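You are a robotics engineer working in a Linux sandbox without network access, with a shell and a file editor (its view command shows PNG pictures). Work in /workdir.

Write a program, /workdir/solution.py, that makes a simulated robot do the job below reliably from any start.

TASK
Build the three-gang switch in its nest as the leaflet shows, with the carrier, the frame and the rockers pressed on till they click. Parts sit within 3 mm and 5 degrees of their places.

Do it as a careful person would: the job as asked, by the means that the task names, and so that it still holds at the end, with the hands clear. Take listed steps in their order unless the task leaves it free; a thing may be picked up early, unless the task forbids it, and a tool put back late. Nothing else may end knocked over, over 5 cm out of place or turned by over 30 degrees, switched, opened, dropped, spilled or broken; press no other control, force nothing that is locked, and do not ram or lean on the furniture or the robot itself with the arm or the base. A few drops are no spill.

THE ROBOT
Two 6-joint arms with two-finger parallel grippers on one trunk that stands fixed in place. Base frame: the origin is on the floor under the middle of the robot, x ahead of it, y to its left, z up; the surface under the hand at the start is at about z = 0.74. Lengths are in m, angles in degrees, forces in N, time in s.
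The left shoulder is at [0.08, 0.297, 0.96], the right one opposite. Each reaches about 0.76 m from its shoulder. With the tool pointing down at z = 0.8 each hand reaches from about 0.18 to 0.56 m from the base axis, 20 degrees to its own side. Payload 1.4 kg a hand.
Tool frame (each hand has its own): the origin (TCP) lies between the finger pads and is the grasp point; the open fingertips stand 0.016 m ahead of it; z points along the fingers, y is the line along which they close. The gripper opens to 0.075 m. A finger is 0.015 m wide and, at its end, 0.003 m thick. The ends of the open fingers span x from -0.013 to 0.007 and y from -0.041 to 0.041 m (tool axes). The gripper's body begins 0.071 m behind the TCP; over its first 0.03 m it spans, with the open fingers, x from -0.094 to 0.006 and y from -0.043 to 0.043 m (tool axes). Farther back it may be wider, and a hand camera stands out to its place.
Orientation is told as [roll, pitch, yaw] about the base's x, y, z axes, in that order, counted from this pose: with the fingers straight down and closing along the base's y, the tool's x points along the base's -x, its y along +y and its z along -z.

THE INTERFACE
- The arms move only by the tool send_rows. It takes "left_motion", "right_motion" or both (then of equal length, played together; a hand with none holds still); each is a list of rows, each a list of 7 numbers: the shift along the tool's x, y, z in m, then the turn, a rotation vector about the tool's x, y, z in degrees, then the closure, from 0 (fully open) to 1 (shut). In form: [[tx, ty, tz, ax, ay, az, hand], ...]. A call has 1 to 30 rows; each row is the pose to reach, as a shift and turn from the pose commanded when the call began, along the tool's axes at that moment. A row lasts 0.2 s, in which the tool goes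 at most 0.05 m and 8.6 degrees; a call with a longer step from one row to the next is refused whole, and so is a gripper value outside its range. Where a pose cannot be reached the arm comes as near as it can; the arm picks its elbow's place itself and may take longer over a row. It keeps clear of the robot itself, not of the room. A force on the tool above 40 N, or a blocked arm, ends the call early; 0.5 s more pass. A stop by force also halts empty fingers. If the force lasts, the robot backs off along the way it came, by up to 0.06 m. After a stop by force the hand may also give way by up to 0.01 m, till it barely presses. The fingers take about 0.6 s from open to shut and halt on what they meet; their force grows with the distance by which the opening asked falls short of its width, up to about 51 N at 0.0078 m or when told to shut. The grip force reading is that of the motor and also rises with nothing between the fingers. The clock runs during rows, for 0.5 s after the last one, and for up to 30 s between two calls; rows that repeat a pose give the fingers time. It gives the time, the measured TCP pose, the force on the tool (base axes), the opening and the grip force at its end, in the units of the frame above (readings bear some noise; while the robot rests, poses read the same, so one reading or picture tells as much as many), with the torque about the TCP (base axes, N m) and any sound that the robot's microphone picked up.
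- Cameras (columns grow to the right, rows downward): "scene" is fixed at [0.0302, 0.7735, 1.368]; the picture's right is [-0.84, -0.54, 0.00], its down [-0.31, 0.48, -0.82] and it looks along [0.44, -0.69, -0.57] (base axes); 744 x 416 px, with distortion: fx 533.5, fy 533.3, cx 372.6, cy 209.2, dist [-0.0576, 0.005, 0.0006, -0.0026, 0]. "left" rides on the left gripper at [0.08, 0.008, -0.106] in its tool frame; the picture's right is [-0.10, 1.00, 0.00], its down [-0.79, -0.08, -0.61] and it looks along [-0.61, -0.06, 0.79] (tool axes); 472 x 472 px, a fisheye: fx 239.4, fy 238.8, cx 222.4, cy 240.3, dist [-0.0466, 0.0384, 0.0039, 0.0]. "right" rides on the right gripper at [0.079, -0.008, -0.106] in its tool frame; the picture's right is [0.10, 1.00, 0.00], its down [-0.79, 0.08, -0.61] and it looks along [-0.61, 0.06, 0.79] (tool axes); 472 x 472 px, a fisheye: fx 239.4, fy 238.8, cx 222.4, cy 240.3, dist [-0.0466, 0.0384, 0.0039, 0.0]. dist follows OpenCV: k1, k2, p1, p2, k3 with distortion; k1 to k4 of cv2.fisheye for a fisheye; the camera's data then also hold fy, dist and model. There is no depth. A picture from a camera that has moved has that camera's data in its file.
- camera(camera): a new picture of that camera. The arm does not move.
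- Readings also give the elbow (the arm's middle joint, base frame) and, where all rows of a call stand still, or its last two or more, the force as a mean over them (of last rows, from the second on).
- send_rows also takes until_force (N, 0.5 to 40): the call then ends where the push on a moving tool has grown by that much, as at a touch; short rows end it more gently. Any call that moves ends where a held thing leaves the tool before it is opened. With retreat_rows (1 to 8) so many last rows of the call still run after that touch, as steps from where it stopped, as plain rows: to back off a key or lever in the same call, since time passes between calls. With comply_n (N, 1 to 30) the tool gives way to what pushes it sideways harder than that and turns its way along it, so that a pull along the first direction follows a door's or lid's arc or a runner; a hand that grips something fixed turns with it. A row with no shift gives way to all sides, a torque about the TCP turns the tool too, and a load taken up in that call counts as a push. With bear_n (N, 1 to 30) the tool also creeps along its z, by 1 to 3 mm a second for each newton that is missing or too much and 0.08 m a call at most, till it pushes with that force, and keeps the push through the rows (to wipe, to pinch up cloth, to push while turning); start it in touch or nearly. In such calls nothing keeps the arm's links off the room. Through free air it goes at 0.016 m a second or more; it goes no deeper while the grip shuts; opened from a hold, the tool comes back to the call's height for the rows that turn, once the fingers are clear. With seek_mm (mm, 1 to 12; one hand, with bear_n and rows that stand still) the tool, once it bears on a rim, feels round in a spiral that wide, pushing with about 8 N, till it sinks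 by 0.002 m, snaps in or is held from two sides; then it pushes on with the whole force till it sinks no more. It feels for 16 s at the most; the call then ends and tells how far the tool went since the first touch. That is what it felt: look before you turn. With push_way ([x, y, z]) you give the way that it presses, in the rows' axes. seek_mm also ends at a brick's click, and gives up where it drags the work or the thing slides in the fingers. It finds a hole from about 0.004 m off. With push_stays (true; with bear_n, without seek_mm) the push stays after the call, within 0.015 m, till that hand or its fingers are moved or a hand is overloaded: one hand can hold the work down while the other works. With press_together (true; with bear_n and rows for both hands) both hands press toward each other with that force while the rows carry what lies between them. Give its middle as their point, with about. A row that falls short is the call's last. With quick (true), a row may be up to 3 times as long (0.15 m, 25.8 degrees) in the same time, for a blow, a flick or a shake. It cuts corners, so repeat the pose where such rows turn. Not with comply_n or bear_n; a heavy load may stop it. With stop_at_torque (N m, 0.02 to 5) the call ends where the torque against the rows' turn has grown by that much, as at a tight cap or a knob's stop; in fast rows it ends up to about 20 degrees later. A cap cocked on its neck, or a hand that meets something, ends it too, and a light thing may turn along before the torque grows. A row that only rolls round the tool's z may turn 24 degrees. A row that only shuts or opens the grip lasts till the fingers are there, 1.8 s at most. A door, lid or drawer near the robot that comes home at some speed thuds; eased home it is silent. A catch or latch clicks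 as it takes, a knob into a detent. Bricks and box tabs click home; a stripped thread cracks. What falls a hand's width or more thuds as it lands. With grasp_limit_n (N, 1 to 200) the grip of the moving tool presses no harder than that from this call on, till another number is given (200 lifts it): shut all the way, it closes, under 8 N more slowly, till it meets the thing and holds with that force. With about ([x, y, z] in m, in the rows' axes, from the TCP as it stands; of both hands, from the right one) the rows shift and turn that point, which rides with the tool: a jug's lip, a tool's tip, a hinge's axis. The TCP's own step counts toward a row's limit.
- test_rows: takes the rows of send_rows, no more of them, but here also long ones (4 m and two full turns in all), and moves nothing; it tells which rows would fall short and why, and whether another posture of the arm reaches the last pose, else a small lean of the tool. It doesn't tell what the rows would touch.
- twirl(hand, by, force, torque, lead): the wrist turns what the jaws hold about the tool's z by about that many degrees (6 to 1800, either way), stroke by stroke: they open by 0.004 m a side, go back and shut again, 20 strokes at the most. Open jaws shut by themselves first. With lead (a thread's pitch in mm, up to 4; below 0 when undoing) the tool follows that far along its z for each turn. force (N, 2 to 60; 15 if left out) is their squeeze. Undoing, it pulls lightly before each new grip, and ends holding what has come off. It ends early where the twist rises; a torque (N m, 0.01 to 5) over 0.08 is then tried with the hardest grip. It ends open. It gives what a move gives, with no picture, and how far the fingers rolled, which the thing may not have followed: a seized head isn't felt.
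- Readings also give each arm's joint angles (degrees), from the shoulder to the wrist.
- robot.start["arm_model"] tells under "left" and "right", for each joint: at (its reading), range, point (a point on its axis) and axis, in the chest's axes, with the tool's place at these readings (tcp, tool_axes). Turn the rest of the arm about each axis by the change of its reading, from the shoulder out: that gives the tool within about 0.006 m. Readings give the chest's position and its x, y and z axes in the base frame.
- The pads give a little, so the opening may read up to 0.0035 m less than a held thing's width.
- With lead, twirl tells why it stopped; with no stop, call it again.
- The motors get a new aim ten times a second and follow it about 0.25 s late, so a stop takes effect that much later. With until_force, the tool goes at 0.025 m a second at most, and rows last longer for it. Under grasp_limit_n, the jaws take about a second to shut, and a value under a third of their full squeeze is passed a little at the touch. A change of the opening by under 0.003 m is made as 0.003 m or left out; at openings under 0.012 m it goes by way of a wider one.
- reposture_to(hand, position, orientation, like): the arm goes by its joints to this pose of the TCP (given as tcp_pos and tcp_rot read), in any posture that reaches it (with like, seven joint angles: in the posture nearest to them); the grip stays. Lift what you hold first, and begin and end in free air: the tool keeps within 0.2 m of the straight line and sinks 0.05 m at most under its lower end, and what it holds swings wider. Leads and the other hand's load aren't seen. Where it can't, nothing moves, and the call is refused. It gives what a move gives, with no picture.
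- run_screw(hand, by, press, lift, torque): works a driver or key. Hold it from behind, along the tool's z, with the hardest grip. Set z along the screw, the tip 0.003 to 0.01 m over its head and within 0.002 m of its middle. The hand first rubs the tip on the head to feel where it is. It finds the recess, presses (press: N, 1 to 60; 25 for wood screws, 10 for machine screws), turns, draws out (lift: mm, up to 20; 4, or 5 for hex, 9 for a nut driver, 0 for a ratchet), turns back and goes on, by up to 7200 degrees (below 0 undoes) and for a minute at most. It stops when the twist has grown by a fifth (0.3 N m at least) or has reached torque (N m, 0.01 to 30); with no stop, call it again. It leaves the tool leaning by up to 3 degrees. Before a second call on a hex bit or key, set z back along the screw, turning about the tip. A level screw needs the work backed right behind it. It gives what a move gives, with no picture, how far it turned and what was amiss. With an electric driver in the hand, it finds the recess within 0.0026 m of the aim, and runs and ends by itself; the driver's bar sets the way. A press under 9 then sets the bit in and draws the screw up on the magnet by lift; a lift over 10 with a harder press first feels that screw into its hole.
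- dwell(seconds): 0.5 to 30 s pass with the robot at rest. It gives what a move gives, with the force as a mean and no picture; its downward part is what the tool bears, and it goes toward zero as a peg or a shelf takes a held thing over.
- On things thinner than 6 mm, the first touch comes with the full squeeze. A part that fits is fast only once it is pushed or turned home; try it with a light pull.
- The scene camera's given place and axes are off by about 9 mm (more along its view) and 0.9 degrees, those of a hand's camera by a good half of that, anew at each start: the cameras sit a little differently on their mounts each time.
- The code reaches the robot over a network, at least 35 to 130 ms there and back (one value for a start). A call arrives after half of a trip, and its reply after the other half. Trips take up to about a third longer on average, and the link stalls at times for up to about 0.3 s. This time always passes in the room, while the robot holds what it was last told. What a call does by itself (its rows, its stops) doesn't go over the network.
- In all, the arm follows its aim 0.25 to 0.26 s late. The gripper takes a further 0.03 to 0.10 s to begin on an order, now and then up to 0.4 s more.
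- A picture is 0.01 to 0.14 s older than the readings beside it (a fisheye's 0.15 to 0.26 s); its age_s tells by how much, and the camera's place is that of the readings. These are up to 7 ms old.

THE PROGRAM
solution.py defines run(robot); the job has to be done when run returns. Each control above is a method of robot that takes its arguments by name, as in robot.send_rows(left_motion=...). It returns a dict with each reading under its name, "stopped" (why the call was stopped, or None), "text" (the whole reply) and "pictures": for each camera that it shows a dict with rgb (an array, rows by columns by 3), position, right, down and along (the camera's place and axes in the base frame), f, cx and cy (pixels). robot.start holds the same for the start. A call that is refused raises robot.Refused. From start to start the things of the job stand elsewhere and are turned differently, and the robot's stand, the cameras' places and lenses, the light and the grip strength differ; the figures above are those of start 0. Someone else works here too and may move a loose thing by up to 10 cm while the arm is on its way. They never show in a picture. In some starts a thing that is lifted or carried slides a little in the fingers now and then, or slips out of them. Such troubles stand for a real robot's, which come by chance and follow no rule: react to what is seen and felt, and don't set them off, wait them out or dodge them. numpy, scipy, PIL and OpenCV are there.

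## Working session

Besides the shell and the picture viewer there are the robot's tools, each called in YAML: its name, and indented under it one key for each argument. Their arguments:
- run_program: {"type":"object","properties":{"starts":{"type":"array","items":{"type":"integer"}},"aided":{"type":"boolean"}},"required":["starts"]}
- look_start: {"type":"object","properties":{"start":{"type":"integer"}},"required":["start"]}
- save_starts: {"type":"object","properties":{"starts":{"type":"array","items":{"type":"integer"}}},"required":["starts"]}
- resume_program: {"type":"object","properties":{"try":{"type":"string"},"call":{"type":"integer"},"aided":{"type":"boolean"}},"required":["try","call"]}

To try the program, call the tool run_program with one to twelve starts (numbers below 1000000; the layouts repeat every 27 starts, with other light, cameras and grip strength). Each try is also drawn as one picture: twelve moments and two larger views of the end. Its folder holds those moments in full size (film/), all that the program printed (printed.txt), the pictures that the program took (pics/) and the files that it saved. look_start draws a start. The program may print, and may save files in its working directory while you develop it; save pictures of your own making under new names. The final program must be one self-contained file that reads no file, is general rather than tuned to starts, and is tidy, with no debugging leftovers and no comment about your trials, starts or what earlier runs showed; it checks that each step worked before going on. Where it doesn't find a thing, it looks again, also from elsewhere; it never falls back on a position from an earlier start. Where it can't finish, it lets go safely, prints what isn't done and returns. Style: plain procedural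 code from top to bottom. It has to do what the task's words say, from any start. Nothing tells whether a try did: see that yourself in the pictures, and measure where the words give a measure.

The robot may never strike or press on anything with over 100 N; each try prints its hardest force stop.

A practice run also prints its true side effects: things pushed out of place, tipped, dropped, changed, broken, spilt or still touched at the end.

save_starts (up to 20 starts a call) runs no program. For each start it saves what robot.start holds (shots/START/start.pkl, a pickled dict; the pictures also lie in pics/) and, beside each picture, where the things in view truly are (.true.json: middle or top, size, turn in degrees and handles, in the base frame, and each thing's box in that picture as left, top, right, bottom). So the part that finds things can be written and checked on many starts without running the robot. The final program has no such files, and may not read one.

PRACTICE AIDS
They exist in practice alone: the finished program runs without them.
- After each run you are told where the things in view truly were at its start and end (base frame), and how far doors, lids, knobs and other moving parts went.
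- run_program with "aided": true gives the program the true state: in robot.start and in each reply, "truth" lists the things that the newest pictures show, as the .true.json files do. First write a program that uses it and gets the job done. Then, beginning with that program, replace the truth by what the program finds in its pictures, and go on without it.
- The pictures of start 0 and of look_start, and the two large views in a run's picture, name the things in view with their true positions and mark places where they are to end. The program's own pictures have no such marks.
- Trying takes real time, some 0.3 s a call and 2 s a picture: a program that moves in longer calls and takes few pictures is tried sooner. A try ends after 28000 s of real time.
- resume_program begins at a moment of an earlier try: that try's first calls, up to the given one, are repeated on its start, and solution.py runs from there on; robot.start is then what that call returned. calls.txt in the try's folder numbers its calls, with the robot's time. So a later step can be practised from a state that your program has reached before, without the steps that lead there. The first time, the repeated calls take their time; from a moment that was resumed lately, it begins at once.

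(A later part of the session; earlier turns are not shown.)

run_program:
  starts: [196,223,250,277,209,236,212,239]
  aided: true

```text
start 196: the program ran to its end; ended at 307 s after 131 calls; force stops 0; side effects: none; picture: runs/050_start196/film.png
truly, at the start (base frame, m): common bar middle [0.541, -0.176, 0.749], turned 13.0 degrees; neon lamp block middle [0.518, 0.325, 0.749], turned -22.0 degrees; screw terminal middle [0.568, 0.084, 0.749], turned 122.0 degrees; seesaw contact middle [0.487, 0.363, 0.749], turned 57.0 degrees; plunger toggle middle [0.348, -0.039, 0.753], turned 118.0 degrees; screw terminal middle [0.6, 0.28, 0.749], turned -100.0 degrees; seesaw contact middle [0.512, 0.208, 0.749], turned 93.0 degrees; plunger toggle middle [0.731, -0.028, 0.753], turned 124.0 degrees; screw terminal middle [0.669, 0.154, 0.749], turned -42.0 degrees; seesaw contact middle [0.602, 0.238, 0.749], turned -146.0 degrees; plunger toggle middle [0.395, -0.016, 0.753], turned 38.0 degrees; toggle carrier middle [0.521, 0.45, 0.749], turned -20.0 degrees; gold frame middle [0.56, -0.274, 0.744], turned -128.0 degrees; white rocker middle [0.475, -0.114, 0.746], turned 173.0 degrees; white rocker middle [0.434, 0.063, 0.746], turned -49.0 degrees; white rocker middle [0.494, 0.116, 0.746], turned 8.0 degrees
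truly, at the end (base frame, m): common bar middle [0.541, -0.176, 0.749], turned 13.0 degrees; neon lamp block middle [0.518, 0.325, 0.749], turned -22.0 degrees; screw terminal middle [0.568, 0.084, 0.749], turned 122.0 degrees; seesaw contact middle [0.487, 0.363, 0.749], turned 57.0 degrees; plunger toggle middle [0.348, -0.039, 0.753], turned 118.0 degrees; screw terminal middle [0.6, 0.28, 0.749], turned -100.0 degrees; seesaw contact middle [0.512, 0.208, 0.749], turned 93.0 degrees; plunger toggle middle [0.382, -0.138, 0.753], turned 167.0 degrees; screw terminal middle [0.669, 0.154, 0.749], turned -42.0 degrees; seesaw contact middle [0.602, 0.238, 0.749], turned -146.0 degrees; plunger toggle middle [0.395, -0.016, 0.753], turned 38.0 degrees; toggle carrier middle [0.521, 0.45, 0.749], turned -20.0 degrees; gold frame middle [0.56, -0.274, 0.744], turned -128.0 degrees; white rocker middle [0.475, -0.114, 0.746], turned 173.0 degrees; white rocker middle [0.434, 0.063, 0.746], turned -49.0 degrees; white rocker middle [0.494, 0.116, 0.746], turned 8.0 degrees
Not built in: toggle 1, toggle 2, toggle 3, frame 1, rocker 1, rocker 2, rocker 3

start 223: the program ran to its end; ended at 377 s after 152 calls; force stops 0; side effects: none; picture: runs/050_start223/film.png
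truly, at the start (base frame, m): common bar middle [0.541, -0.176, 0.749], turned 13.0 degrees; neon lamp block middle [0.518, 0.325, 0.749], turned -22.0 degrees; screw terminal middle [0.568, 0.084, 0.749], turned 122.0 degrees; seesaw contact middle [0.487, 0.363, 0.749], turned 57.0 degrees; plunger toggle middle [0.348, -0.039, 0.753], turned 118.0 degrees; screw terminal middle [0.6, 0.28, 0.749], turned -100.0 degrees; seesaw contact middle [0.512, 0.208, 0.749], turned 93.0 degrees; plunger toggle middle [0.731, -0.028, 0.753], turned 124.0 degrees; screw terminal middle [0.669, 0.154, 0.749], turned -42.0 degrees; seesaw contact middle [0.602, 0.238, 0.749], turned -146.0 degrees; plunger toggle middle [0.395, -0.016, 0.753], turned 38.0 degrees; toggle carrier middle [0.521, 0.45, 0.749], turned -20.0 degrees; gold frame middle [0.56, -0.274, 0.744], turned -128.0 degrees; white rocker middle [0.475, -0.114, 0.746], turned 173.0 degrees; white rocker middle [0.434, 0.063, 0.746], turned -49.0 degrees; white rocker middle [0.494, 0.116, 0.746], turned 8.0 degrees
truly, at the end (base frame, m): common bar middle [0.541, -0.176, 0.749], turned 13.0 degrees; neon lamp block middle [0.518, 0.325, 0.749], turned -22.0 degrees; screw terminal middle [0.568, 0.084, 0.749], turned 122.0 degrees; seesaw contact middle [0.487, 0.363, 0.749], turned 57.0 degrees; plunger toggle middle [0.348, -0.039, 0.753], turned 118.0 degrees; screw terminal middle [0.6, 0.28, 0.749], turned -100.0 degrees; seesaw contact middle [0.512, 0.208, 0.749], turned 93.0 degrees; plunger toggle middle [0.731, -0.028, 0.753], turned 124.0 degrees; screw terminal middle [0.669, 0.154, 0.749], turned -42.0 degrees; seesaw contact middle [0.602, 0.238, 0.749], turned -146.0 degrees; plunger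 toggle middle [0.395, -0.016, 0.753], turned 38.0 degrees; toggle carrier middle [0.521, 0.45, 0.749], turned -20.0 degrees; gold frame middle [0.56, -0.274, 0.744], turned -128.0 degrees; white rocker middle [0.475, -0.114, 0.746], turned 173.0 degrees; white rocker middle [0.434, 0.063, 0.746], turned -49.0 degrees; white rocker middle [0.494, 0.116, 0.746], turned 8.0 degrees
Not built in: toggle 1, toggle 2, toggle 3, frame 1, rocker 1, rocker 2, rocker 3

start 250: the program ran to its end; ended at 254 s after 113 calls; force stops 0; side effects: none; picture: runs/050_start250/film.png
truly, at the start (base frame, m): common bar middle [0.541, -0.176, 0.749], turned 13.0 degrees; neon lamp block middle [0.518, 0.325, 0.749], turned -22.0 degrees; screw terminal middle [0.568, 0.084, 0.749], turned 122.0 degrees; seesaw contact middle [0.487, 0.363, 0.749], turned 57.0 degrees; plunger toggle middle [0.348, -0.039, 0.753], turned 118.0 degrees; screw terminal middle [0.6, 0.28, 0.749], turned -100.0 degrees; seesaw contact middle [0.512, 0.208, 0.749], turned 93.0 degrees; plunger toggle middle [0.731, -0.028, 0.753], turned 124.0 degrees; screw terminal middle [0.669, 0.154, 0.749], turned -42.0 degrees; seesaw contact middle [0.602, 0.238, 0.749], turned -146.0 degrees; plunger toggle middle [0.395, -0.016, 0.753], turned 38.0 degrees; toggle carrier middle [0.521, 0.45, 0.749], turned -20.0 degrees; gold frame middle [0.56, -0.274, 0.744], turned -128.0 degrees; white rocker middle [0.475, -0.114, 0.746], turned 173.0 degrees; white rocker middle [0.434, 0.063, 0.746], turned -49.0 degrees; white rocker middle [0.494, 0.116, 0.746], turned 8.0 degrees
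truly, at the end (base frame, m): common bar middle [0.541, -0.176, 0.749], turned 13.0 degrees; neon lamp block middle [0.518, 0.325, 0.749], turned -22.0 degrees; screw terminal middle [0.568, 0.084, 0.749], turned 122.0 degrees; seesaw contact middle [0.487, 0.363, 0.749], turned 57.0 degrees; plunger toggle middle [0.348, -0.039, 0.753], turned 118.0 degrees; screw terminal middle [0.6, 0.28, 0.749], turned -100.0 degrees; seesaw contact middle [0.512, 0.208, 0.749], turned 93.0 degrees; plunger toggle middle [0.387, -0.119, 0.747], turned 174.0 degrees; screw terminal middle [0.669, 0.154, 0.749], turned -42.0 degrees; seesaw contact middle [0.602, 0.238, 0.749], turned -146.0 degrees; plunger toggle middle [0.395, -0.016, 0.753], turned 38.0 degrees; toggle carrier middle [0.521, 0.45, 0.749], turned -20.0 degrees; gold frame middle [0.56, -0.274, 0.744], turned -128.0 degrees; white rocker middle [0.475, -0.114, 0.746], turned 173.0 degrees; white rocker middle [0.434, 0.063, 0.746], turned -49.0 degrees; white rocker middle [0.494, 0.116, 0.746], turned 8.0 degrees
Not built in: toggle 1, toggle 2, toggle 3, frame 1, rocker 1, rocker 2, rocker 3

start 277: the program ran to its end; ended at 353 s after 144 calls; force stops 0; side effects: none; picture: runs/050_start277/film.png
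truly, at the start (base frame, m): common bar middle [0.541, -0.176, 0.749], turned 13.0 degrees; neon lamp block middle [0.518, 0.325, 0.749], turned -22.0 degrees; screw terminal middle [0.568, 0.084, 0.749], turned 122.0 degrees; seesaw contact middle [0.487, 0.363, 0.749], turned 57.0 degrees; plunger toggle middle [0.348, -0.039, 0.753], turned 118.0 degrees; screw terminal middle [0.6, 0.28, 0.749], turned -100.0 degrees; seesaw contact middle [0.512, 0.208, 0.749], turned 93.0 degrees; plunger toggle middle [0.731, -0.028, 0.753], turned 124.0 degrees; screw terminal middle [0.669, 0.154, 0.749], turned -42.0 degrees; seesaw contact middle [0.602, 0.238, 0.749], turned -146.0 degrees; plunger toggle middle [0.395, -0.016, 0.753], turned 38.0 degrees; toggle carrier middle [0.521, 0.45, 0.749], turned -20.0 degrees; gold frame middle [0.56, -0.274, 0.744], turned -128.0 degrees; white rocker middle [0.475, -0.114, 0.746], turned 173.0 degrees; white rocker middle [0.434, 0.063, 0.746], turned -49.0 degrees; white rocker middle [0.494, 0.116, 0.746], turned 8.0 degrees
truly, at the end (base frame, m): common bar middle [0.541, -0.176, 0.749], turned 13.0 degrees; neon lamp block middle [0.518, 0.325, 0.749], turned -22.0 degrees; screw terminal middle [0.568, 0.084, 0.749], turned 122.0 degrees; seesaw contact middle [0.487, 0.363, 0.749], turned 57.0 degrees; plunger toggle middle [0.348, -0.039, 0.753], turned 118.0 degrees; screw terminal middle [0.6, 0.28, 0.749], turned -100.0 degrees; seesaw contact middle [0.512, 0.208, 0.749], turned 93.0 degrees; plunger toggle middle [0.385, -0.117, 0.753], turned 165.0 degrees; screw terminal middle [0.669, 0.154, 0.749], turned -42.0 degrees; seesaw contact middle [0.602, 0.238, 0.749], turned -146.0 degrees; plunger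 toggle middle [0.395, -0.016, 0.753], turned 38.0 degrees; toggle carrier middle [0.521, 0.45, 0.749], turned -20.0 degrees; gold frame middle [0.56, -0.274, 0.744], turned -128.0 degrees; white rocker middle [0.475, -0.114, 0.746], turned 173.0 degrees; white rocker middle [0.434, 0.063, 0.746], turned -49.0 degrees; white rocker middle [0.494, 0.116, 0.746], turned 8.0 degrees
Not built in: toggle 1, toggle 2, toggle 3, frame 1, rocker 1, rocker 2, rocker 3

start 209: the program ran to its end; ended at 254 s after 114 calls; force stops 0; side effects: none; picture: runs/050_start209/film.png
truly, at the start (base frame, m): common bar middle [0.506, 0.239, 0.749], turned -45.0 degrees; neon lamp block middle [0.37, 0.074, 0.749], turned -100.0 degrees; screw terminal middle [0.401, 0.039, 0.749], turned 113.0 degrees; seesaw contact middle [0.436, 0.034, 0.749], turned 11.0 degrees; plunger toggle middle [0.708, -0.011, 0.753], turned -33.0 degrees; screw terminal middle [0.581, 0.116, 0.749], turned -122.0 degrees; seesaw contact middle [0.647, 0.107, 0.749], turned 63.0 degrees; plunger toggle middle [0.618, -0.018, 0.753], turned -33.0 degrees; screw terminal middle [0.498, 0.331, 0.749], turned 115.0 degrees; seesaw contact middle [0.459, 0.128, 0.749], turned 101.0 degrees; plunger toggle middle [0.712, -0.327, 0.753], turned -8.0 degrees; toggle carrier middle [0.54, 0.447, 0.749], turned 165.0 degrees; gold frame middle [0.341, -0.294, 0.744], turned -164.0 degrees; white rocker middle [0.272, -0.09, 0.746], turned -179.0 degrees; white rocker middle [0.367, -0.03, 0.746], turned 165.0 degrees; white rocker middle [0.523, -0.139, 0.746], turned -177.0 degrees
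truly, at the end (base frame, m): common bar middle [0.506, 0.239, 0.749], turned -45.0 degrees; neon lamp block middle [0.37, 0.074, 0.749], turned -100.0 degrees; screw terminal middle [0.401, 0.039, 0.749], turned 113.0 degrees; seesaw contact middle [0.436, 0.034, 0.749], turned 11.0 degrees; plunger toggle middle [0.377, 0.153, 0.753], turned -18.0 degrees; screw terminal middle [0.581, 0.116, 0.749], turned -122.0 degrees; seesaw contact middle [0.647, 0.107, 0.749], turned 63.0 degrees; plunger toggle middle [0.618, -0.018, 0.753], turned -33.0 degrees; screw terminal middle [0.498, 0.331, 0.749], turned 115.0 degrees; seesaw contact middle [0.459, 0.128, 0.749], turned 101.0 degrees; plunger toggle middle [0.712, -0.327, 0.753], turned -8.0 degrees; toggle carrier middle [0.54, 0.447, 0.749], turned 165.0 degrees; gold frame middle [0.341, -0.294, 0.744], turned -164.0 degrees; white rocker middle [0.272, -0.09, 0.746], turned -179.0 degrees; white rocker middle [0.367, -0.03, 0.746], turned 165.0 degrees; white rocker middle [0.523, -0.139, 0.746], turned -177.0 degrees
Not built in: toggle 1, toggle 2, toggle 3, frame 1, rocker 1, rocker 2, rocker 3

start 236: the program ran to its end; ended at 206 s after 98 calls; force stops 0; side effects: none; picture: runs/050_start236/film.png
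truly, at the start (base frame, m): common bar middle [0.506, 0.239, 0.749], turned -45.0 degrees; neon lamp block middle [0.37, 0.074, 0.749], turned -100.0 degrees; screw terminal middle [0.401, 0.039, 0.749], turned 113.0 degrees; seesaw contact middle [0.436, 0.034, 0.749], turned 11.0 degrees; plunger toggle middle [0.708, -0.011, 0.753], turned -33.0 degrees; screw terminal middle [0.581, 0.116, 0.749], turned -122.0 degrees; seesaw contact middle [0.647, 0.107, 0.749], turned 63.0 degrees; plunger toggle middle [0.618, -0.018, 0.753], turned -33.0 degrees; screw terminal middle [0.498, 0.331, 0.749], turned 115.0 degrees; seesaw contact middle [0.459, 0.128, 0.749], turned 101.0 degrees; plunger toggle middle [0.712, -0.327, 0.753], turned -8.0 degrees; toggle carrier middle [0.54, 0.447, 0.749], turned 165.0 degrees; gold frame middle [0.341, -0.294, 0.744], turned -164.0 degrees; white rocker middle [0.272, -0.09, 0.746], turned -179.0 degrees; white rocker middle [0.367, -0.03, 0.746], turned 165.0 degrees; white rocker middle [0.523, -0.139, 0.746], turned -177.0 degrees
truly, at the end (base frame, m): common bar middle [0.506, 0.239, 0.749], turned -45.0 degrees; neon lamp block middle [0.37, 0.074, 0.749], turned -100.0 degrees; screw terminal middle [0.401, 0.039, 0.749], turned 113.0 degrees; seesaw contact middle [0.436, 0.034, 0.749], turned 11.0 degrees; plunger toggle middle [0.733, 0.073, 0.753], turned -5.0 degrees; screw terminal middle [0.581, 0.116, 0.749], turned -122.0 degrees; seesaw contact middle [0.647, 0.107, 0.749], turned 63.0 degrees; plunger toggle middle [0.618, -0.018, 0.753], turned -33.0 degrees; screw terminal middle [0.498, 0.331, 0.749], turned 115.0 degrees; seesaw contact middle [0.459, 0.128, 0.749], turned 101.0 degrees;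 plunger toggle middle [0.712, -0.327, 0.753], turned -8.0 degrees; toggle carrier middle [0.54, 0.447, 0.749], turned 165.0 degrees; gold frame middle [0.341, -0.294, 0.744], turned -164.0 degrees; white rocker middle [0.272, -0.09, 0.746], turned -179.0 degrees; white rocker middle [0.367, -0.03, 0.746], turned 165.0 degrees; white rocker middle [0.523, -0.139, 0.746], turned -177.0 degrees
Not built in: toggle 1, toggle 2, toggle 3, frame 1, rocker 1, rocker 2, rocker 3

start 212: the program ran to its end; ended at 239 s after 110 calls; force stops 0; side effects: none; picture: runs/050_start212/film.png
truly, at the start (base frame, m): common bar middle [0.436, 0.296, 0.749], turned 30.0 degrees; neon lamp block middle [0.537, 0.203, 0.749], turned 29.0 degrees; screw terminal middle [0.627, 0.057, 0.749], turned 27.0 degrees; seesaw contact middle [0.69, 0.075, 0.749], turned -121.0 degrees; plunger toggle middle [0.394, -0.3, 0.753], turned -31.0 degrees; screw terminal middle [0.593, 0.193, 0.749], turned 95.0 degrees; seesaw contact middle [0.496, 0.174, 0.749], turned 37.0 degrees; plunger toggle middle [0.689, -0.142, 0.753], turned -107.0 degrees; screw terminal middle [0.363, 0.325, 0.749], turned 27.0 degrees; seesaw contact middle [0.288, 0.103, 0.749], turned -137.0 degrees; plunger toggle middle [0.6, 0.149, 0.753], turned -49.0 degrees; toggle carrier middle [0.616, 0.369, 0.749], turned -164.0 degrees; gold frame middle [0.476, -0.439, 0.744], turned 147.0 degrees; white rocker middle [0.784, -0.242, 0.746], turned -75.0 degrees; white rocker middle [0.417, 0.069, 0.746], turned 72.0 degrees; white rocker middle [0.402, -0.068, 0.746], turned 94.0 degrees
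truly, at the end (base frame, m): common bar middle [0.436, 0.296, 0.749], turned 30.0 degrees; neon lamp block middle [0.537, 0.203, 0.749], turned 29.0 degrees; screw terminal middle [0.627, 0.057, 0.749], turned 27.0 degrees; seesaw contact middle [0.69, 0.075, 0.749], turned -121.0 degrees; plunger toggle middle [0.394, -0.3, 0.753], turned -31.0 degrees; screw terminal middle [0.593, 0.193, 0.749], turned 95.0 degrees; seesaw contact middle [0.496, 0.174, 0.749], turned 37.0 degrees; plunger toggle middle [0.689, -0.142, 0.753], turned -107.0 degrees; screw terminal middle [0.363, 0.325, 0.749], turned 27.0 degrees; seesaw contact middle [0.288, 0.103, 0.749], turned -137.0 degrees; plunger toggle middle [0.6, 0.149, 0.753], turned -49.0 degrees; toggle carrier middle [0.616, 0.369, 0.749], turned -164.0 degrees; gold frame middle [0.476, -0.439, 0.744], turned 147.0 degrees; white rocker middle [0.507, -0.124, 0.746], turned -105.0 degrees; white rocker middle [0.417, 0.069, 0.746], turned 72.0 degrees; white rocker middle [0.402, -0.068, 0.746], turned 94.0 degrees
Not built in: rocker 1, rocker 2, rocker 3

start 239: the program ran to its end; ended at 193 s after 97 calls; force stops 0; side effects: none; picture: runs/050_start239/film.png
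truly, at the start (base frame, m): common bar middle [0.436, 0.296, 0.749], turned 30.0 degrees; neon lamp block middle [0.537, 0.203, 0.749], turned 29.0 degrees; screw terminal middle [0.627, 0.057, 0.749], turned 27.0 degrees; seesaw contact middle [0.69, 0.075, 0.749], turned -121.0 degrees; plunger toggle middle [0.394, -0.3, 0.753], turned -31.0 degrees; screw terminal middle [0.593, 0.193, 0.749], turned 95.0 degrees; seesaw contact middle [0.496, 0.174, 0.749], turned 37.0 degrees; plunger toggle middle [0.689, -0.142, 0.753], turned -107.0 degrees; screw terminal middle [0.363, 0.325, 0.749], turned 27.0 degrees; seesaw contact middle [0.288, 0.103, 0.749], turned -137.0 degrees; plunger toggle middle [0.6, 0.149, 0.753], turned -49.0 degrees; toggle carrier middle [0.616, 0.369, 0.749], turned -164.0 degrees; gold frame middle [0.476, -0.439, 0.744], turned 147.0 degrees; white rocker middle [0.784, -0.242, 0.746], turned -75.0 degrees; white rocker middle [0.417, 0.069, 0.746], turned 72.0 degrees; white rocker middle [0.402, -0.068, 0.746], turned 94.0 degrees
truly, at the end (base frame, m): neon lamp block middle [0.537, 0.203, 0.749], turned 29.0 degrees; screw terminal middle [0.627, 0.057, 0.749], turned 27.0 degrees; seesaw contact middle [0.69, 0.075, 0.749], turned -121.0 degrees; plunger toggle middle [0.394, -0.3, 0.753], turned -31.0 degrees; screw terminal middle [0.593, 0.193, 0.749], turned 95.0 degrees; seesaw contact middle [0.496, 0.174, 0.749], turned 37.0 degrees; plunger toggle middle [0.689, -0.142, 0.753], turned -107.0 degrees; screw terminal middle [0.363, 0.325, 0.749], turned 27.0 degrees; seesaw contact middle [0.288, 0.103, 0.749], turned -137.0 degrees; plunger toggle middle [0.6, 0.149, 0.753], turned -49.0 degrees; toggle carrier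 middle [0.616, 0.369, 0.749], turned -164.0 degrees; gold frame middle [0.476, -0.439, 0.744], turned 147.0 degrees; white rocker middle [0.798, -0.33, 0.746], turned -79.0 degrees; white rocker middle [0.417, 0.069, 0.746], turned 72.0 degrees; white rocker middle [0.402, -0.068, 0.746], turned 94.0 degrees; frame rest middle [0.508, -0.32, 0.747], turned -90.0 degrees
Not built in: rocker 1, rocker 2, rocker 3
```

```bash
cd /workdir; ls; wc -l lib*.py final.py
```

```text
__pycache__
an1.py
an2.py
an3.py
bak
build.py
cam.py
dev.py
dimfit.pkl
dims.py
dims2.py
dims3.py
dimviews.pkl
drop_dev.py
dv.py
e1.py
e2.py
e3.py
ed.py
edge.py
ev.sh
ex2.py
ex3.py
exp.py
far_dev.py
final.py
fing.py
full_dev.py
head.py
kin.py
kinba.py
lay.py
lg.sh
lib0.py
lib1.py
lib2.py
lib3.py
lib3_old.py
lib4.py
lib4_old.py
lib5.py
mont.py
nest27.pkl
nestba.py
o1.txt
o2.txt
part_dev.py
pics
runs
sh.py
shots
show.py
slip_dev.py
solution.py
start0
sv56.pkl
sv57.pkl
sv58.pkl
sv61.pkl
sv64.pkl
sv65.pkl
sv68.pkl
sv72.pkl
sv74.pkl
sv77.pkl
t1.py
t10.py
t11.py
t12.py
t13.py
t14.py
t15.py
t16.py
t17.py
t18.py
t19.py
t2.py
t20.py
t21.py
t22.py
t23.py
t24.py
t25.py
t26.py
t27.py
t28.py
t29.py
t3.py
t30.py
t31.py
t32.py
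t33.py
t34.py
t35.py
t36.py
t37.py
t38.py
t39.py
t4.py
t40.py
t41.py
t42.py
t43.py
t44.py
t45.py
t46.py
t47.py
t48.py
t49.py
t5.py
t50.py
t51.py
t52.py
t53.py
t54.py
t6.py
t7.py
t8.py
t9.py
top.txt
v
   580 lib0.py
   221 lib1.py
   383 lib2.py
   374 lib3.py
    52 lib3_old.py
   561 lib4.py
   216 lib4_old.py
   138 lib5.py
  2152 final.py
  4677 total
```

```bash
cd /workdir; ./ev.sh 050 all | cut -c1-220 | head -150
```

```text
#### runs/050_start196
toggle 88/38 c.69 c.79 [22.8r sk8 t60>] p.79 c.78 [25.2r sk8 t60>] p.81 w-1.3 s.73 laid@126/45
#### runs/050_start209
toggle 88/38 c.83 c.69 [14.0r sk-28 t57] p.77 w5.0 s.62 laid@109/42
#### runs/050_start212
rocker 89/38 c.86 [11.9r t54>] p.85 w-0.6 s.68 laid@105/41
#### runs/050_start223
toggle 90/39 c.59 c.67 [15.3r sk8 t57] p.79 c.62 [8.5r t48] p.57 p.51 c.78 [26.2r sk8 t60>] p.80 c.78 [19.1r sk8 t57] p.85
#### runs/050_start236
toggle 88/38 c.85 c.36 [NONE]
#### runs/050_start239
rocker 89/38 c.87 [12.9r t54>] p.24 c.28^-0.0 [NONE]
#### runs/050_start250
toggle 88/38 c.65 c.76 [22.1r sk8 t60>] p.80 w-1.1 s.71 laid@108/42
#### runs/050_start277
toggle 88/38 c.64 c.78 [16.5r sk8 t57] p.79 c.63 [10.1r t51] p.81 p.77 c.75 [28.3r sk8 t60>] p.80 w-0.8 s.58 laid@139/49
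```

```bash
cd /workdir; cat top.txt; sed -n 1,330p lib0.py
```

```text
"""Builds the three-gang switch in its nest.

The hand cameras and arms are first calibrated on the fingers and on the nest, and the table is surveyed. Each part is
then gripped, landed on the rim of its seat, worked in under a light push, pressed till it clicks where it has a catch,
and checked by sight. A part that is lost, toppled or out of reach is looked for and laid ready anew.
"""
import functools
import itertools
from types import SimpleNamespace

import cv2
import numpy as np
from numpy.linalg import inv, norm
from scipy.optimize import least_squares
from scipy.spatial.transform import Rotation

MM = 0.001
TABLE = 0.74
HANDS = ("left", "right")
SIDE = {"left": 1, "right": -1}
DOWN = np.diag([-1.0, 1.0, -1.0])
OPEN = 0.075

# What the program has found out so far; run() fills it.
S = SimpleNamespace()


# ---------------------------------------------------------------- poses

def pose(rot=np.eye(3), at=(0, 0, 0)):
    T = np.eye(4)
    T[:3, :3], T[:3, 3] = rot, at
    return T


def shift(x=0.0, y=0.0, z=0.0):
    return pose(at=(x, y, z))


def turn(axis, degrees):
    c, s = np.cos(np.radians(degrees)), np.sin(np.radians(degrees))
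    i, j = {"x": (1, 2), "y": (2, 0), "z": (0, 1)}[axis]
    T = np.eye(4)
    T[i, i], T[i, j], T[j, i], T[j, j] = c, -s, s, c
    return T


def twist(v):
    """The pose for a rotation vector (radians) followed by a shift."""
    return pose(cv2.Rodrigues(np.array(v[:3], float))[0], v[3:6])


def untwist(T):
    return np.r_[Rotation.from_matrix(T[:3, :3]).as_rotvec(), T[:3, 3]]


def apply(T, points):
    return np.asarray(points) @ T[:3, :3].T + T[:3, 3]


def angle(A, B):
    return np.degrees(np.arccos(np.clip((np.trace(A[:3, :3].T @ B[:3, :3]) - 1) / 2, -1, 1)))


def blend(A, B, share):
    return A @ twist(untwist(inv(A) @ B) * share)


def aimed(at, heading=0.0, tilt=0.0):
    """A tool pose whose fingers lean out by tilt towards heading."""
    return shift(*at) @ turn("z", heading) @ turn("y", -tilt) @ pose(DOWN)


def yaw_of(T):
    return np.degrees(np.arctan2(T[1, 0], T[0, 0]))


# ---------------------------------------------------------------- the arms

UPPER_ARM, FOREARM, ELBOW_BEND = 0.264, 0.2522, np.radians(13.76)
WRIST, HAND_LENGTH, HAND_OFFSET, SHOULDER_OFFSET = 0.074, 0.1665, 0.0437, 0.02
JOINT_LOW = np.radians([-140, -80, 10, -86, 6, -115])
JOINT_HIGH = np.radians([165, 114, 170, 86, 174, 115])
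STICKING = np.radians([0.35, 0.85, 0.8, 0.5, 0.35, 0.45])
ROCKING = STICKING * [1, 1, -1, 1, -1, 1]
# Balls that stand for the hand and the wrist, and for each the corner of the part of the robot's body that it must avoid.
HAND_BALLS = np.array([(x, side * y, z, radius) for side in (-1, 1) for x, y, z, radius in
                       ((-5, 33, -22, 39), (76, 7, -137, 34), (-76, 56, -68, 25))] + [(-44, 0, -166, 30)]) * MM
BODY = np.array([(0.151, 0.362, 0.86)] * 6 + [(0.151, 0.25, 1.2)])


def arm_base(hand):
    return np.array([0.06, 0.3 * SIDE[hand], 0.96])


def forward(hand, q):
    side, up = SIDE[hand], np.array([0, 0, 1.0])
    out = np.array([np.cos(q[0]), -side * np.sin(q[0]), 0])
    across = np.array([-out[1], out[0], 0])
    slope, pitch = q[1] + q[2] - ELBOW_BEND, np.pi - q[1] - q[2] - q[3]
    down, ahead = out * np.sin(pitch) - up * np.cos(pitch), out * np.cos(pitch) + up * np.sin(pitch)
    wrist = (arm_base(hand) + WRIST * down
             + out * (SHOULDER_OFFSET + UPPER_ARM * np.sin(q[1]) + FOREARM * np.sin(slope))
             + up * (UPPER_ARM * np.cos(q[1]) + FOREARM * np.cos(slope)))
    z = down * np.sin(q[4]) - side * across * np.cos(q[4])
    beside = across * np.sin(q[4]) + side * down * np.cos(q[4])
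    x = -ahead * np.cos(q[5]) - side * beside * np.sin(q[5])
    y = beside * np.cos(q[5]) - side * ahead * np.sin(q[5])
    return pose(np.column_stack([x, y, z]), wrist + HAND_OFFSET * x + HAND_LENGTH * z)


def inverse(hand, T):
    """Joint angles for one or many tool poses, and the length the arm has to spare."""
    side = SIDE[hand]
    x, y, z = T[..., :3, 0], T[..., :3, 1], T[..., :3, 2]
    wrist = T[..., :3, 3] - HAND_OFFSET * x - HAND_LENGTH * z - arm_base(hand)
    swing = np.arctan2(wrist[..., 1], wrist[..., 0])
    c, s = np.cos(swing), np.sin(swing)
    pitch = np.arctan2(z[..., 0] * c + z[..., 1] * s, -z[..., 2])
    lean = np.arcsin(np.clip(z[..., 1] * c - z[..., 0] * s, -1, 1))
    far = np.hypot(wrist[..., 0], wrist[..., 1]) - SHOULDER_OFFSET - WRIST * np.sin(pitch)
    high = wrist[..., 2] + WRIST * np.cos(pitch)
    span = np.hypot(far, high)
    bend = np.arccos(np.clip((span ** 2 - UPPER_ARM ** 2 - FOREARM ** 2) / (2 * UPPER_ARM * FOREARM), -1, 1))
    shoulder = np.arctan2(far, high) - np.arctan2(FOREARM * np.sin(bend), UPPER_ARM + FOREARM * np.cos(bend))
    ahead = np.stack([c * np.cos(pitch), s * np.cos(pitch), np.sin(pitch)], -1)
    roll = np.arctan2((y * ahead).sum(-1), -(x * ahead).sum(-1))
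    elbow = bend + ELBOW_BEND
    q = [-side * swing, shoulder, elbow, np.pi - pitch - shoulder - elbow, np.pi / 2 + side * lean, -side * roll]
    return np.stack(q, -1), UPPER_ARM + FOREARM - span


def body_room(T):
    """For one or many tool poses, how far the hand stays from the robot's body."""
    places = HAND_BALLS[:, :3] @ T[..., :3, :3].swapaxes(-1, -2) + T[..., None, :3, 3]
    outside = np.abs(places) - BODY
    return (norm(np.maximum(outside, 0), axis=-1) - HAND_BALLS[:, 3]).min(-1)


def reachable(hand, T, spare=0.006):
    q, left_over = inverse(hand, T)
    return (left_over > spare) & (q > JOINT_LOW).all(-1) & (q < JOINT_HIGH).all(-1) & (body_room(T) > 4 * spare - 0.016)


def drawn_in(hand, T, spare=0.005):
    """The pose, brought nearer till the arm has some length to spare: fully stretched, it feels false forces."""
    way = (arm_base(hand) - T[:3, 3]) * [1, 1, 0]
    for _ in range(4):
        T = shift(*way / norm(way) * max(0, spare - inverse(hand, T)[1])) @ T
    return T


def unbent(hand, T):
    """The pose, pitched and rolled about the TCP till the wrist's joints are within their ranges."""
    for _ in range(6):
        q = inverse(hand, T)[0]
        over = q - np.clip(q, JOINT_LOW - np.radians(1), JOINT_HIGH + np.radians(1))
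        if not over[3] and not over[5]:
            break
        pitch = cv2.Rodrigues(-0.6 * over[3] * np.array([SIDE[hand] * np.sin(q[0]), np.cos(q[0]), 0]))[0]
        T = pose(pitch @ T[:3, :3], T[:3, 3]) @ turn("z", SIDE[hand] * np.degrees(over[5]))
    return T


def weight_levers(q):
    """How hard gravity pulls on each joint, in shares of its pull on the stretched arm."""
    pitch = np.pi - q[1] - q[2] - q[3]
    hand = np.sin(pitch) * (0.4 + 0.6 * np.sin(q[4]))
    forearm = 0.8 * np.sin(q[1] + q[2] - ELBOW_BEND) + 0.2 * hand
    return np.array([0, 0.55 * np.sin(q[1]) + 0.45 * forearm, forearm, hand, -np.cos(pitch) * np.cos(q[4]), 0])


def true_pose(hand, q, errors=None):
    """Where the tool really is when the motors read q: offsets, sag and the tool's seat."""
    e = S.errors[hand] if errors is None else errors
    return forward(hand, q + e[:6] + e[6:12] * weight_levers(q)) @ twist(e[12:18])


def motor_pose(hand, T):
    """The pose that the motors read when the tool really is at T."""
    e = S.errors[hand]
    real = inverse(hand, T @ inv(twist(e[12:18])))[0]
    q = real - e[:6]
    return forward(hand, q - e[6:12] * weight_levers(q))


def reading(hand, reply=None):
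    reply = reply or S.reply
    rot = Rotation.from_euler("xyz", reply[hand + "_tcp_rot"], degrees=True).as_matrix()
    return pose(rot @ DOWN, reply[hand + "_tcp_pos"])


def where(hand):
    return true_pose(hand, inverse(hand, reading(hand))[0])


def width(hand):
    return S.reply[hand + "_width"]


def between(A, B, step=0.035, degrees=7.0):
    count = int(np.ceil(max(norm((B - A)[:3, 3]) / step, angle(A, B) / degrees, 1)))
    return [blend(A, B, (k + 1) / count) for k in range(count)]


def play(hand, poses, gap=None):
    """Send motor poses as rows and count the catches heard to take. Returns False if the call ended early or fell short."""
    if gap is not None:
        S.gap[hand] = gap
    closure = float(np.clip(1 - S.gap[hand] / OPEN, 0, 1))
    poses = [drawn_in(hand, unbent(hand, T), 3.4 * MM) for T in poses]
    poses = [T for A, B in zip([S.command[hand]] + poses, poses) for T in between(A, B, 0.046, 8.4)]
    for first in range(0, len(poses), 30):
        batch, back = poses[first:first + 30], inv(S.command[hand])
        steps = [untwist(back @ T) for T in batch]
        rows = [[*map(float, v[3:]), *map(float, np.degrees(v[:3])), closure] for v in steps]
        try:
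            S.reply = S.robot.send_rows(**{hand + "_motion": rows})
        except S.robot.Refused:
            return False
        S.command[hand] = batch[-1]
        heard = " ".join(line for line in S.reply["text"].splitlines() if line.startswith("heard"))
        S.clicks += heard.count("snap") + heard.count("click") - heard.count("pop")
        if S.reply["stopped"] or "out of reach" in S.reply["text"]:
            S.command[hand], S.rests[hand] = forward(hand, inverse(hand, reading(hand))[0] - S.droop[hand] / 2), 0
            return False
    return True


def easing(hand, T, rows=16):
    """Rows that rock the joints to and fro about T, ever less, which frees them of their friction."""
    q = inverse(hand, T)[0] - S.droop[hand]
    return [forward(hand, q + ROCKING * strength * (-1) ** k)
            for k, strength in enumerate(np.r_[np.linspace(1.9, 0.4, rows), 0])]


def swing(hand, A, B):
    """Motor poses from A to B with all joints turning evenly."""
    qa, qb = inverse(hand, A)[0], inverse(hand, B)[0]
    count = int(np.ceil(np.degrees(np.abs(qb - qa).max()) / 6)) + 1
    poses = [A]
    for k in range(count):
        poses += between(poses[-1], forward(hand, qa + (qb - qa) * (k + 1) / count), 0.045, 8.2)
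    return poses[1:]


def move(hand, T, gap=None):
    """Slowly and straight to the true pose T, and to rest there."""
    goal = motor_pose(hand, T)
    return play(hand, between(S.command[hand], goal, 0.008) + easing(hand, goal), gap)


def settle(hand, T, within, gap, narrow, lead):
    """Come to rest at the true pose T, as nearly as friction allows; within counts along the room's axes.

    Moving fingers may shake a joint loose, so the pose must also hold once they have gone from gap to narrow.
    lead is how far beyond T the hand is aimed; it is improved in place.
    """
    for attempt in range(6):
        for step in (lambda: move(hand, shift(*lead) @ T, gap), lambda: narrow == gap or play(hand, [S.command[hand]], narrow)):
            if not step():
                return False
            off = (where(hand) - T)[:3, 3]
            note("settle", attempt, r1(off / MM), "spare %.1f" % (inverse(hand, reading(hand))[1] / MM), "t %.0f" % S.reply["time_s"]) if attempt else None
            if norm(off / within) > 1 + 0.2 * attempt:
                break
        else:
            return True
        if off[2] - lead[2] > 0.012:
            return False
        lead -= off / (attempt + 2.5)
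    return norm(off / within) < 3


# ---------------------------------------------------------------- pictures

def project(pic, points):
    """Pixels of points given in the fisheye camera's frame."""
    k, off = pic["dist"], np.hypot(points[..., 0], points[..., 1]) + 1e-12
    t = np.arctan2(off, points[..., 2])
    t2 = t * t
    scale = t * (1 + t2 * (k[0] + t2 * (k[1] + t2 * (k[2] + t2 * k[3])))) / off
    return np.stack([pic["cx"] + pic["f"] * scale * points[..., 0],
                     pic["cy"] + pic["fy"] * scale * points[..., 1]], -1)


def rays(pic, pixels):
    k = pic["dist"]
    x, y = (pixels[..., 0] - pic["cx"]) / pic["f"], (pixels[..., 1] - pic["cy"]) / pic["fy"]
    off = np.hypot(x, y) + 1e-12
    grid = np.linspace(0, 1.6, 800)
    t = np.interp(off, grid * (1 + k[0] * grid ** 2 + k[1] * grid ** 4 + k[2] * grid ** 6 + k[3] * grid ** 8), grid)
    return np.stack([np.sin(t) * x / off, np.sin(t) * y / off, np.cos(t)], -1)


def given_pose(pic):
    u, _, v = np.linalg.svd(np.column_stack([pic["right"], pic["down"], pic["along"]]))
    return pose(u @ v, pic["position"])


def camera_pose(pic):
    return true_pose(pic["hand"], pic["q"]) @ S.mount[pic["hand"]]


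def prepare(pic, hand, gap):
    """Add to a picture the joint angles, the camera's true pose and the colour gradients."""
    pic = dict(pic, hand=hand, gap=gap)
    pic["q"] = inverse(hand, given_pose(pic) @ inv(S.given_mount[hand]))[0]
    pic["pose"] = camera_pose(pic)
    rgb = cv2.GaussianBlur(pic["rgb"].astype(np.float32), (0, 0), 0.6)
    tones = np.dstack([rgb.mean(2), 2 * (rgb[..., 0] - rgb[..., 1]), 1.5 * (rgb[..., 2] - rgb[..., 1])])
    pic["dx"], pic["dy"] = cv2.Scharr(tones, -1, 1, 0) / 32, cv2.Scharr(tones, -1, 0, 1) / 32
    return pic


def look(hand):
    return prepare(S.robot.camera(camera=hand)["pictures"][hand], hand, width(hand))


def in_view(pic, pixels, margin=4):
    size = np.array(pic["rgb"].shape[1::-1])
    return ((pixels > margin) & (pixels < size - 1 - margin)).all(-1) & (
        norm(pixels - [pic["cx"], pic["cy"]], axis=-1) < 1.02 * pic["f"] - margin)


def lookup(image, pixels):
    at = np.clip(np.rint(pixels).astype(int), 0, np.array(image.shape[1::-1]) - 1)
    return image[at[..., 1], at[..., 0]]


# ---------------------------------------------------------------- edge models

def rectangle(x, y, z, length, depth, inside=0):
    """Four edges; inside is +1 where the inside is brighter, -1 where darker, 0 if either."""
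    corners = [(x + a * length / 2, y + b * depth / 2, z) for a, b in ((-1, -1), (1, -1), (1, 1), (-1, 1))]
    return [(corners[k], corners[(k + 1) % 4], inside) for k in range(4)]
```

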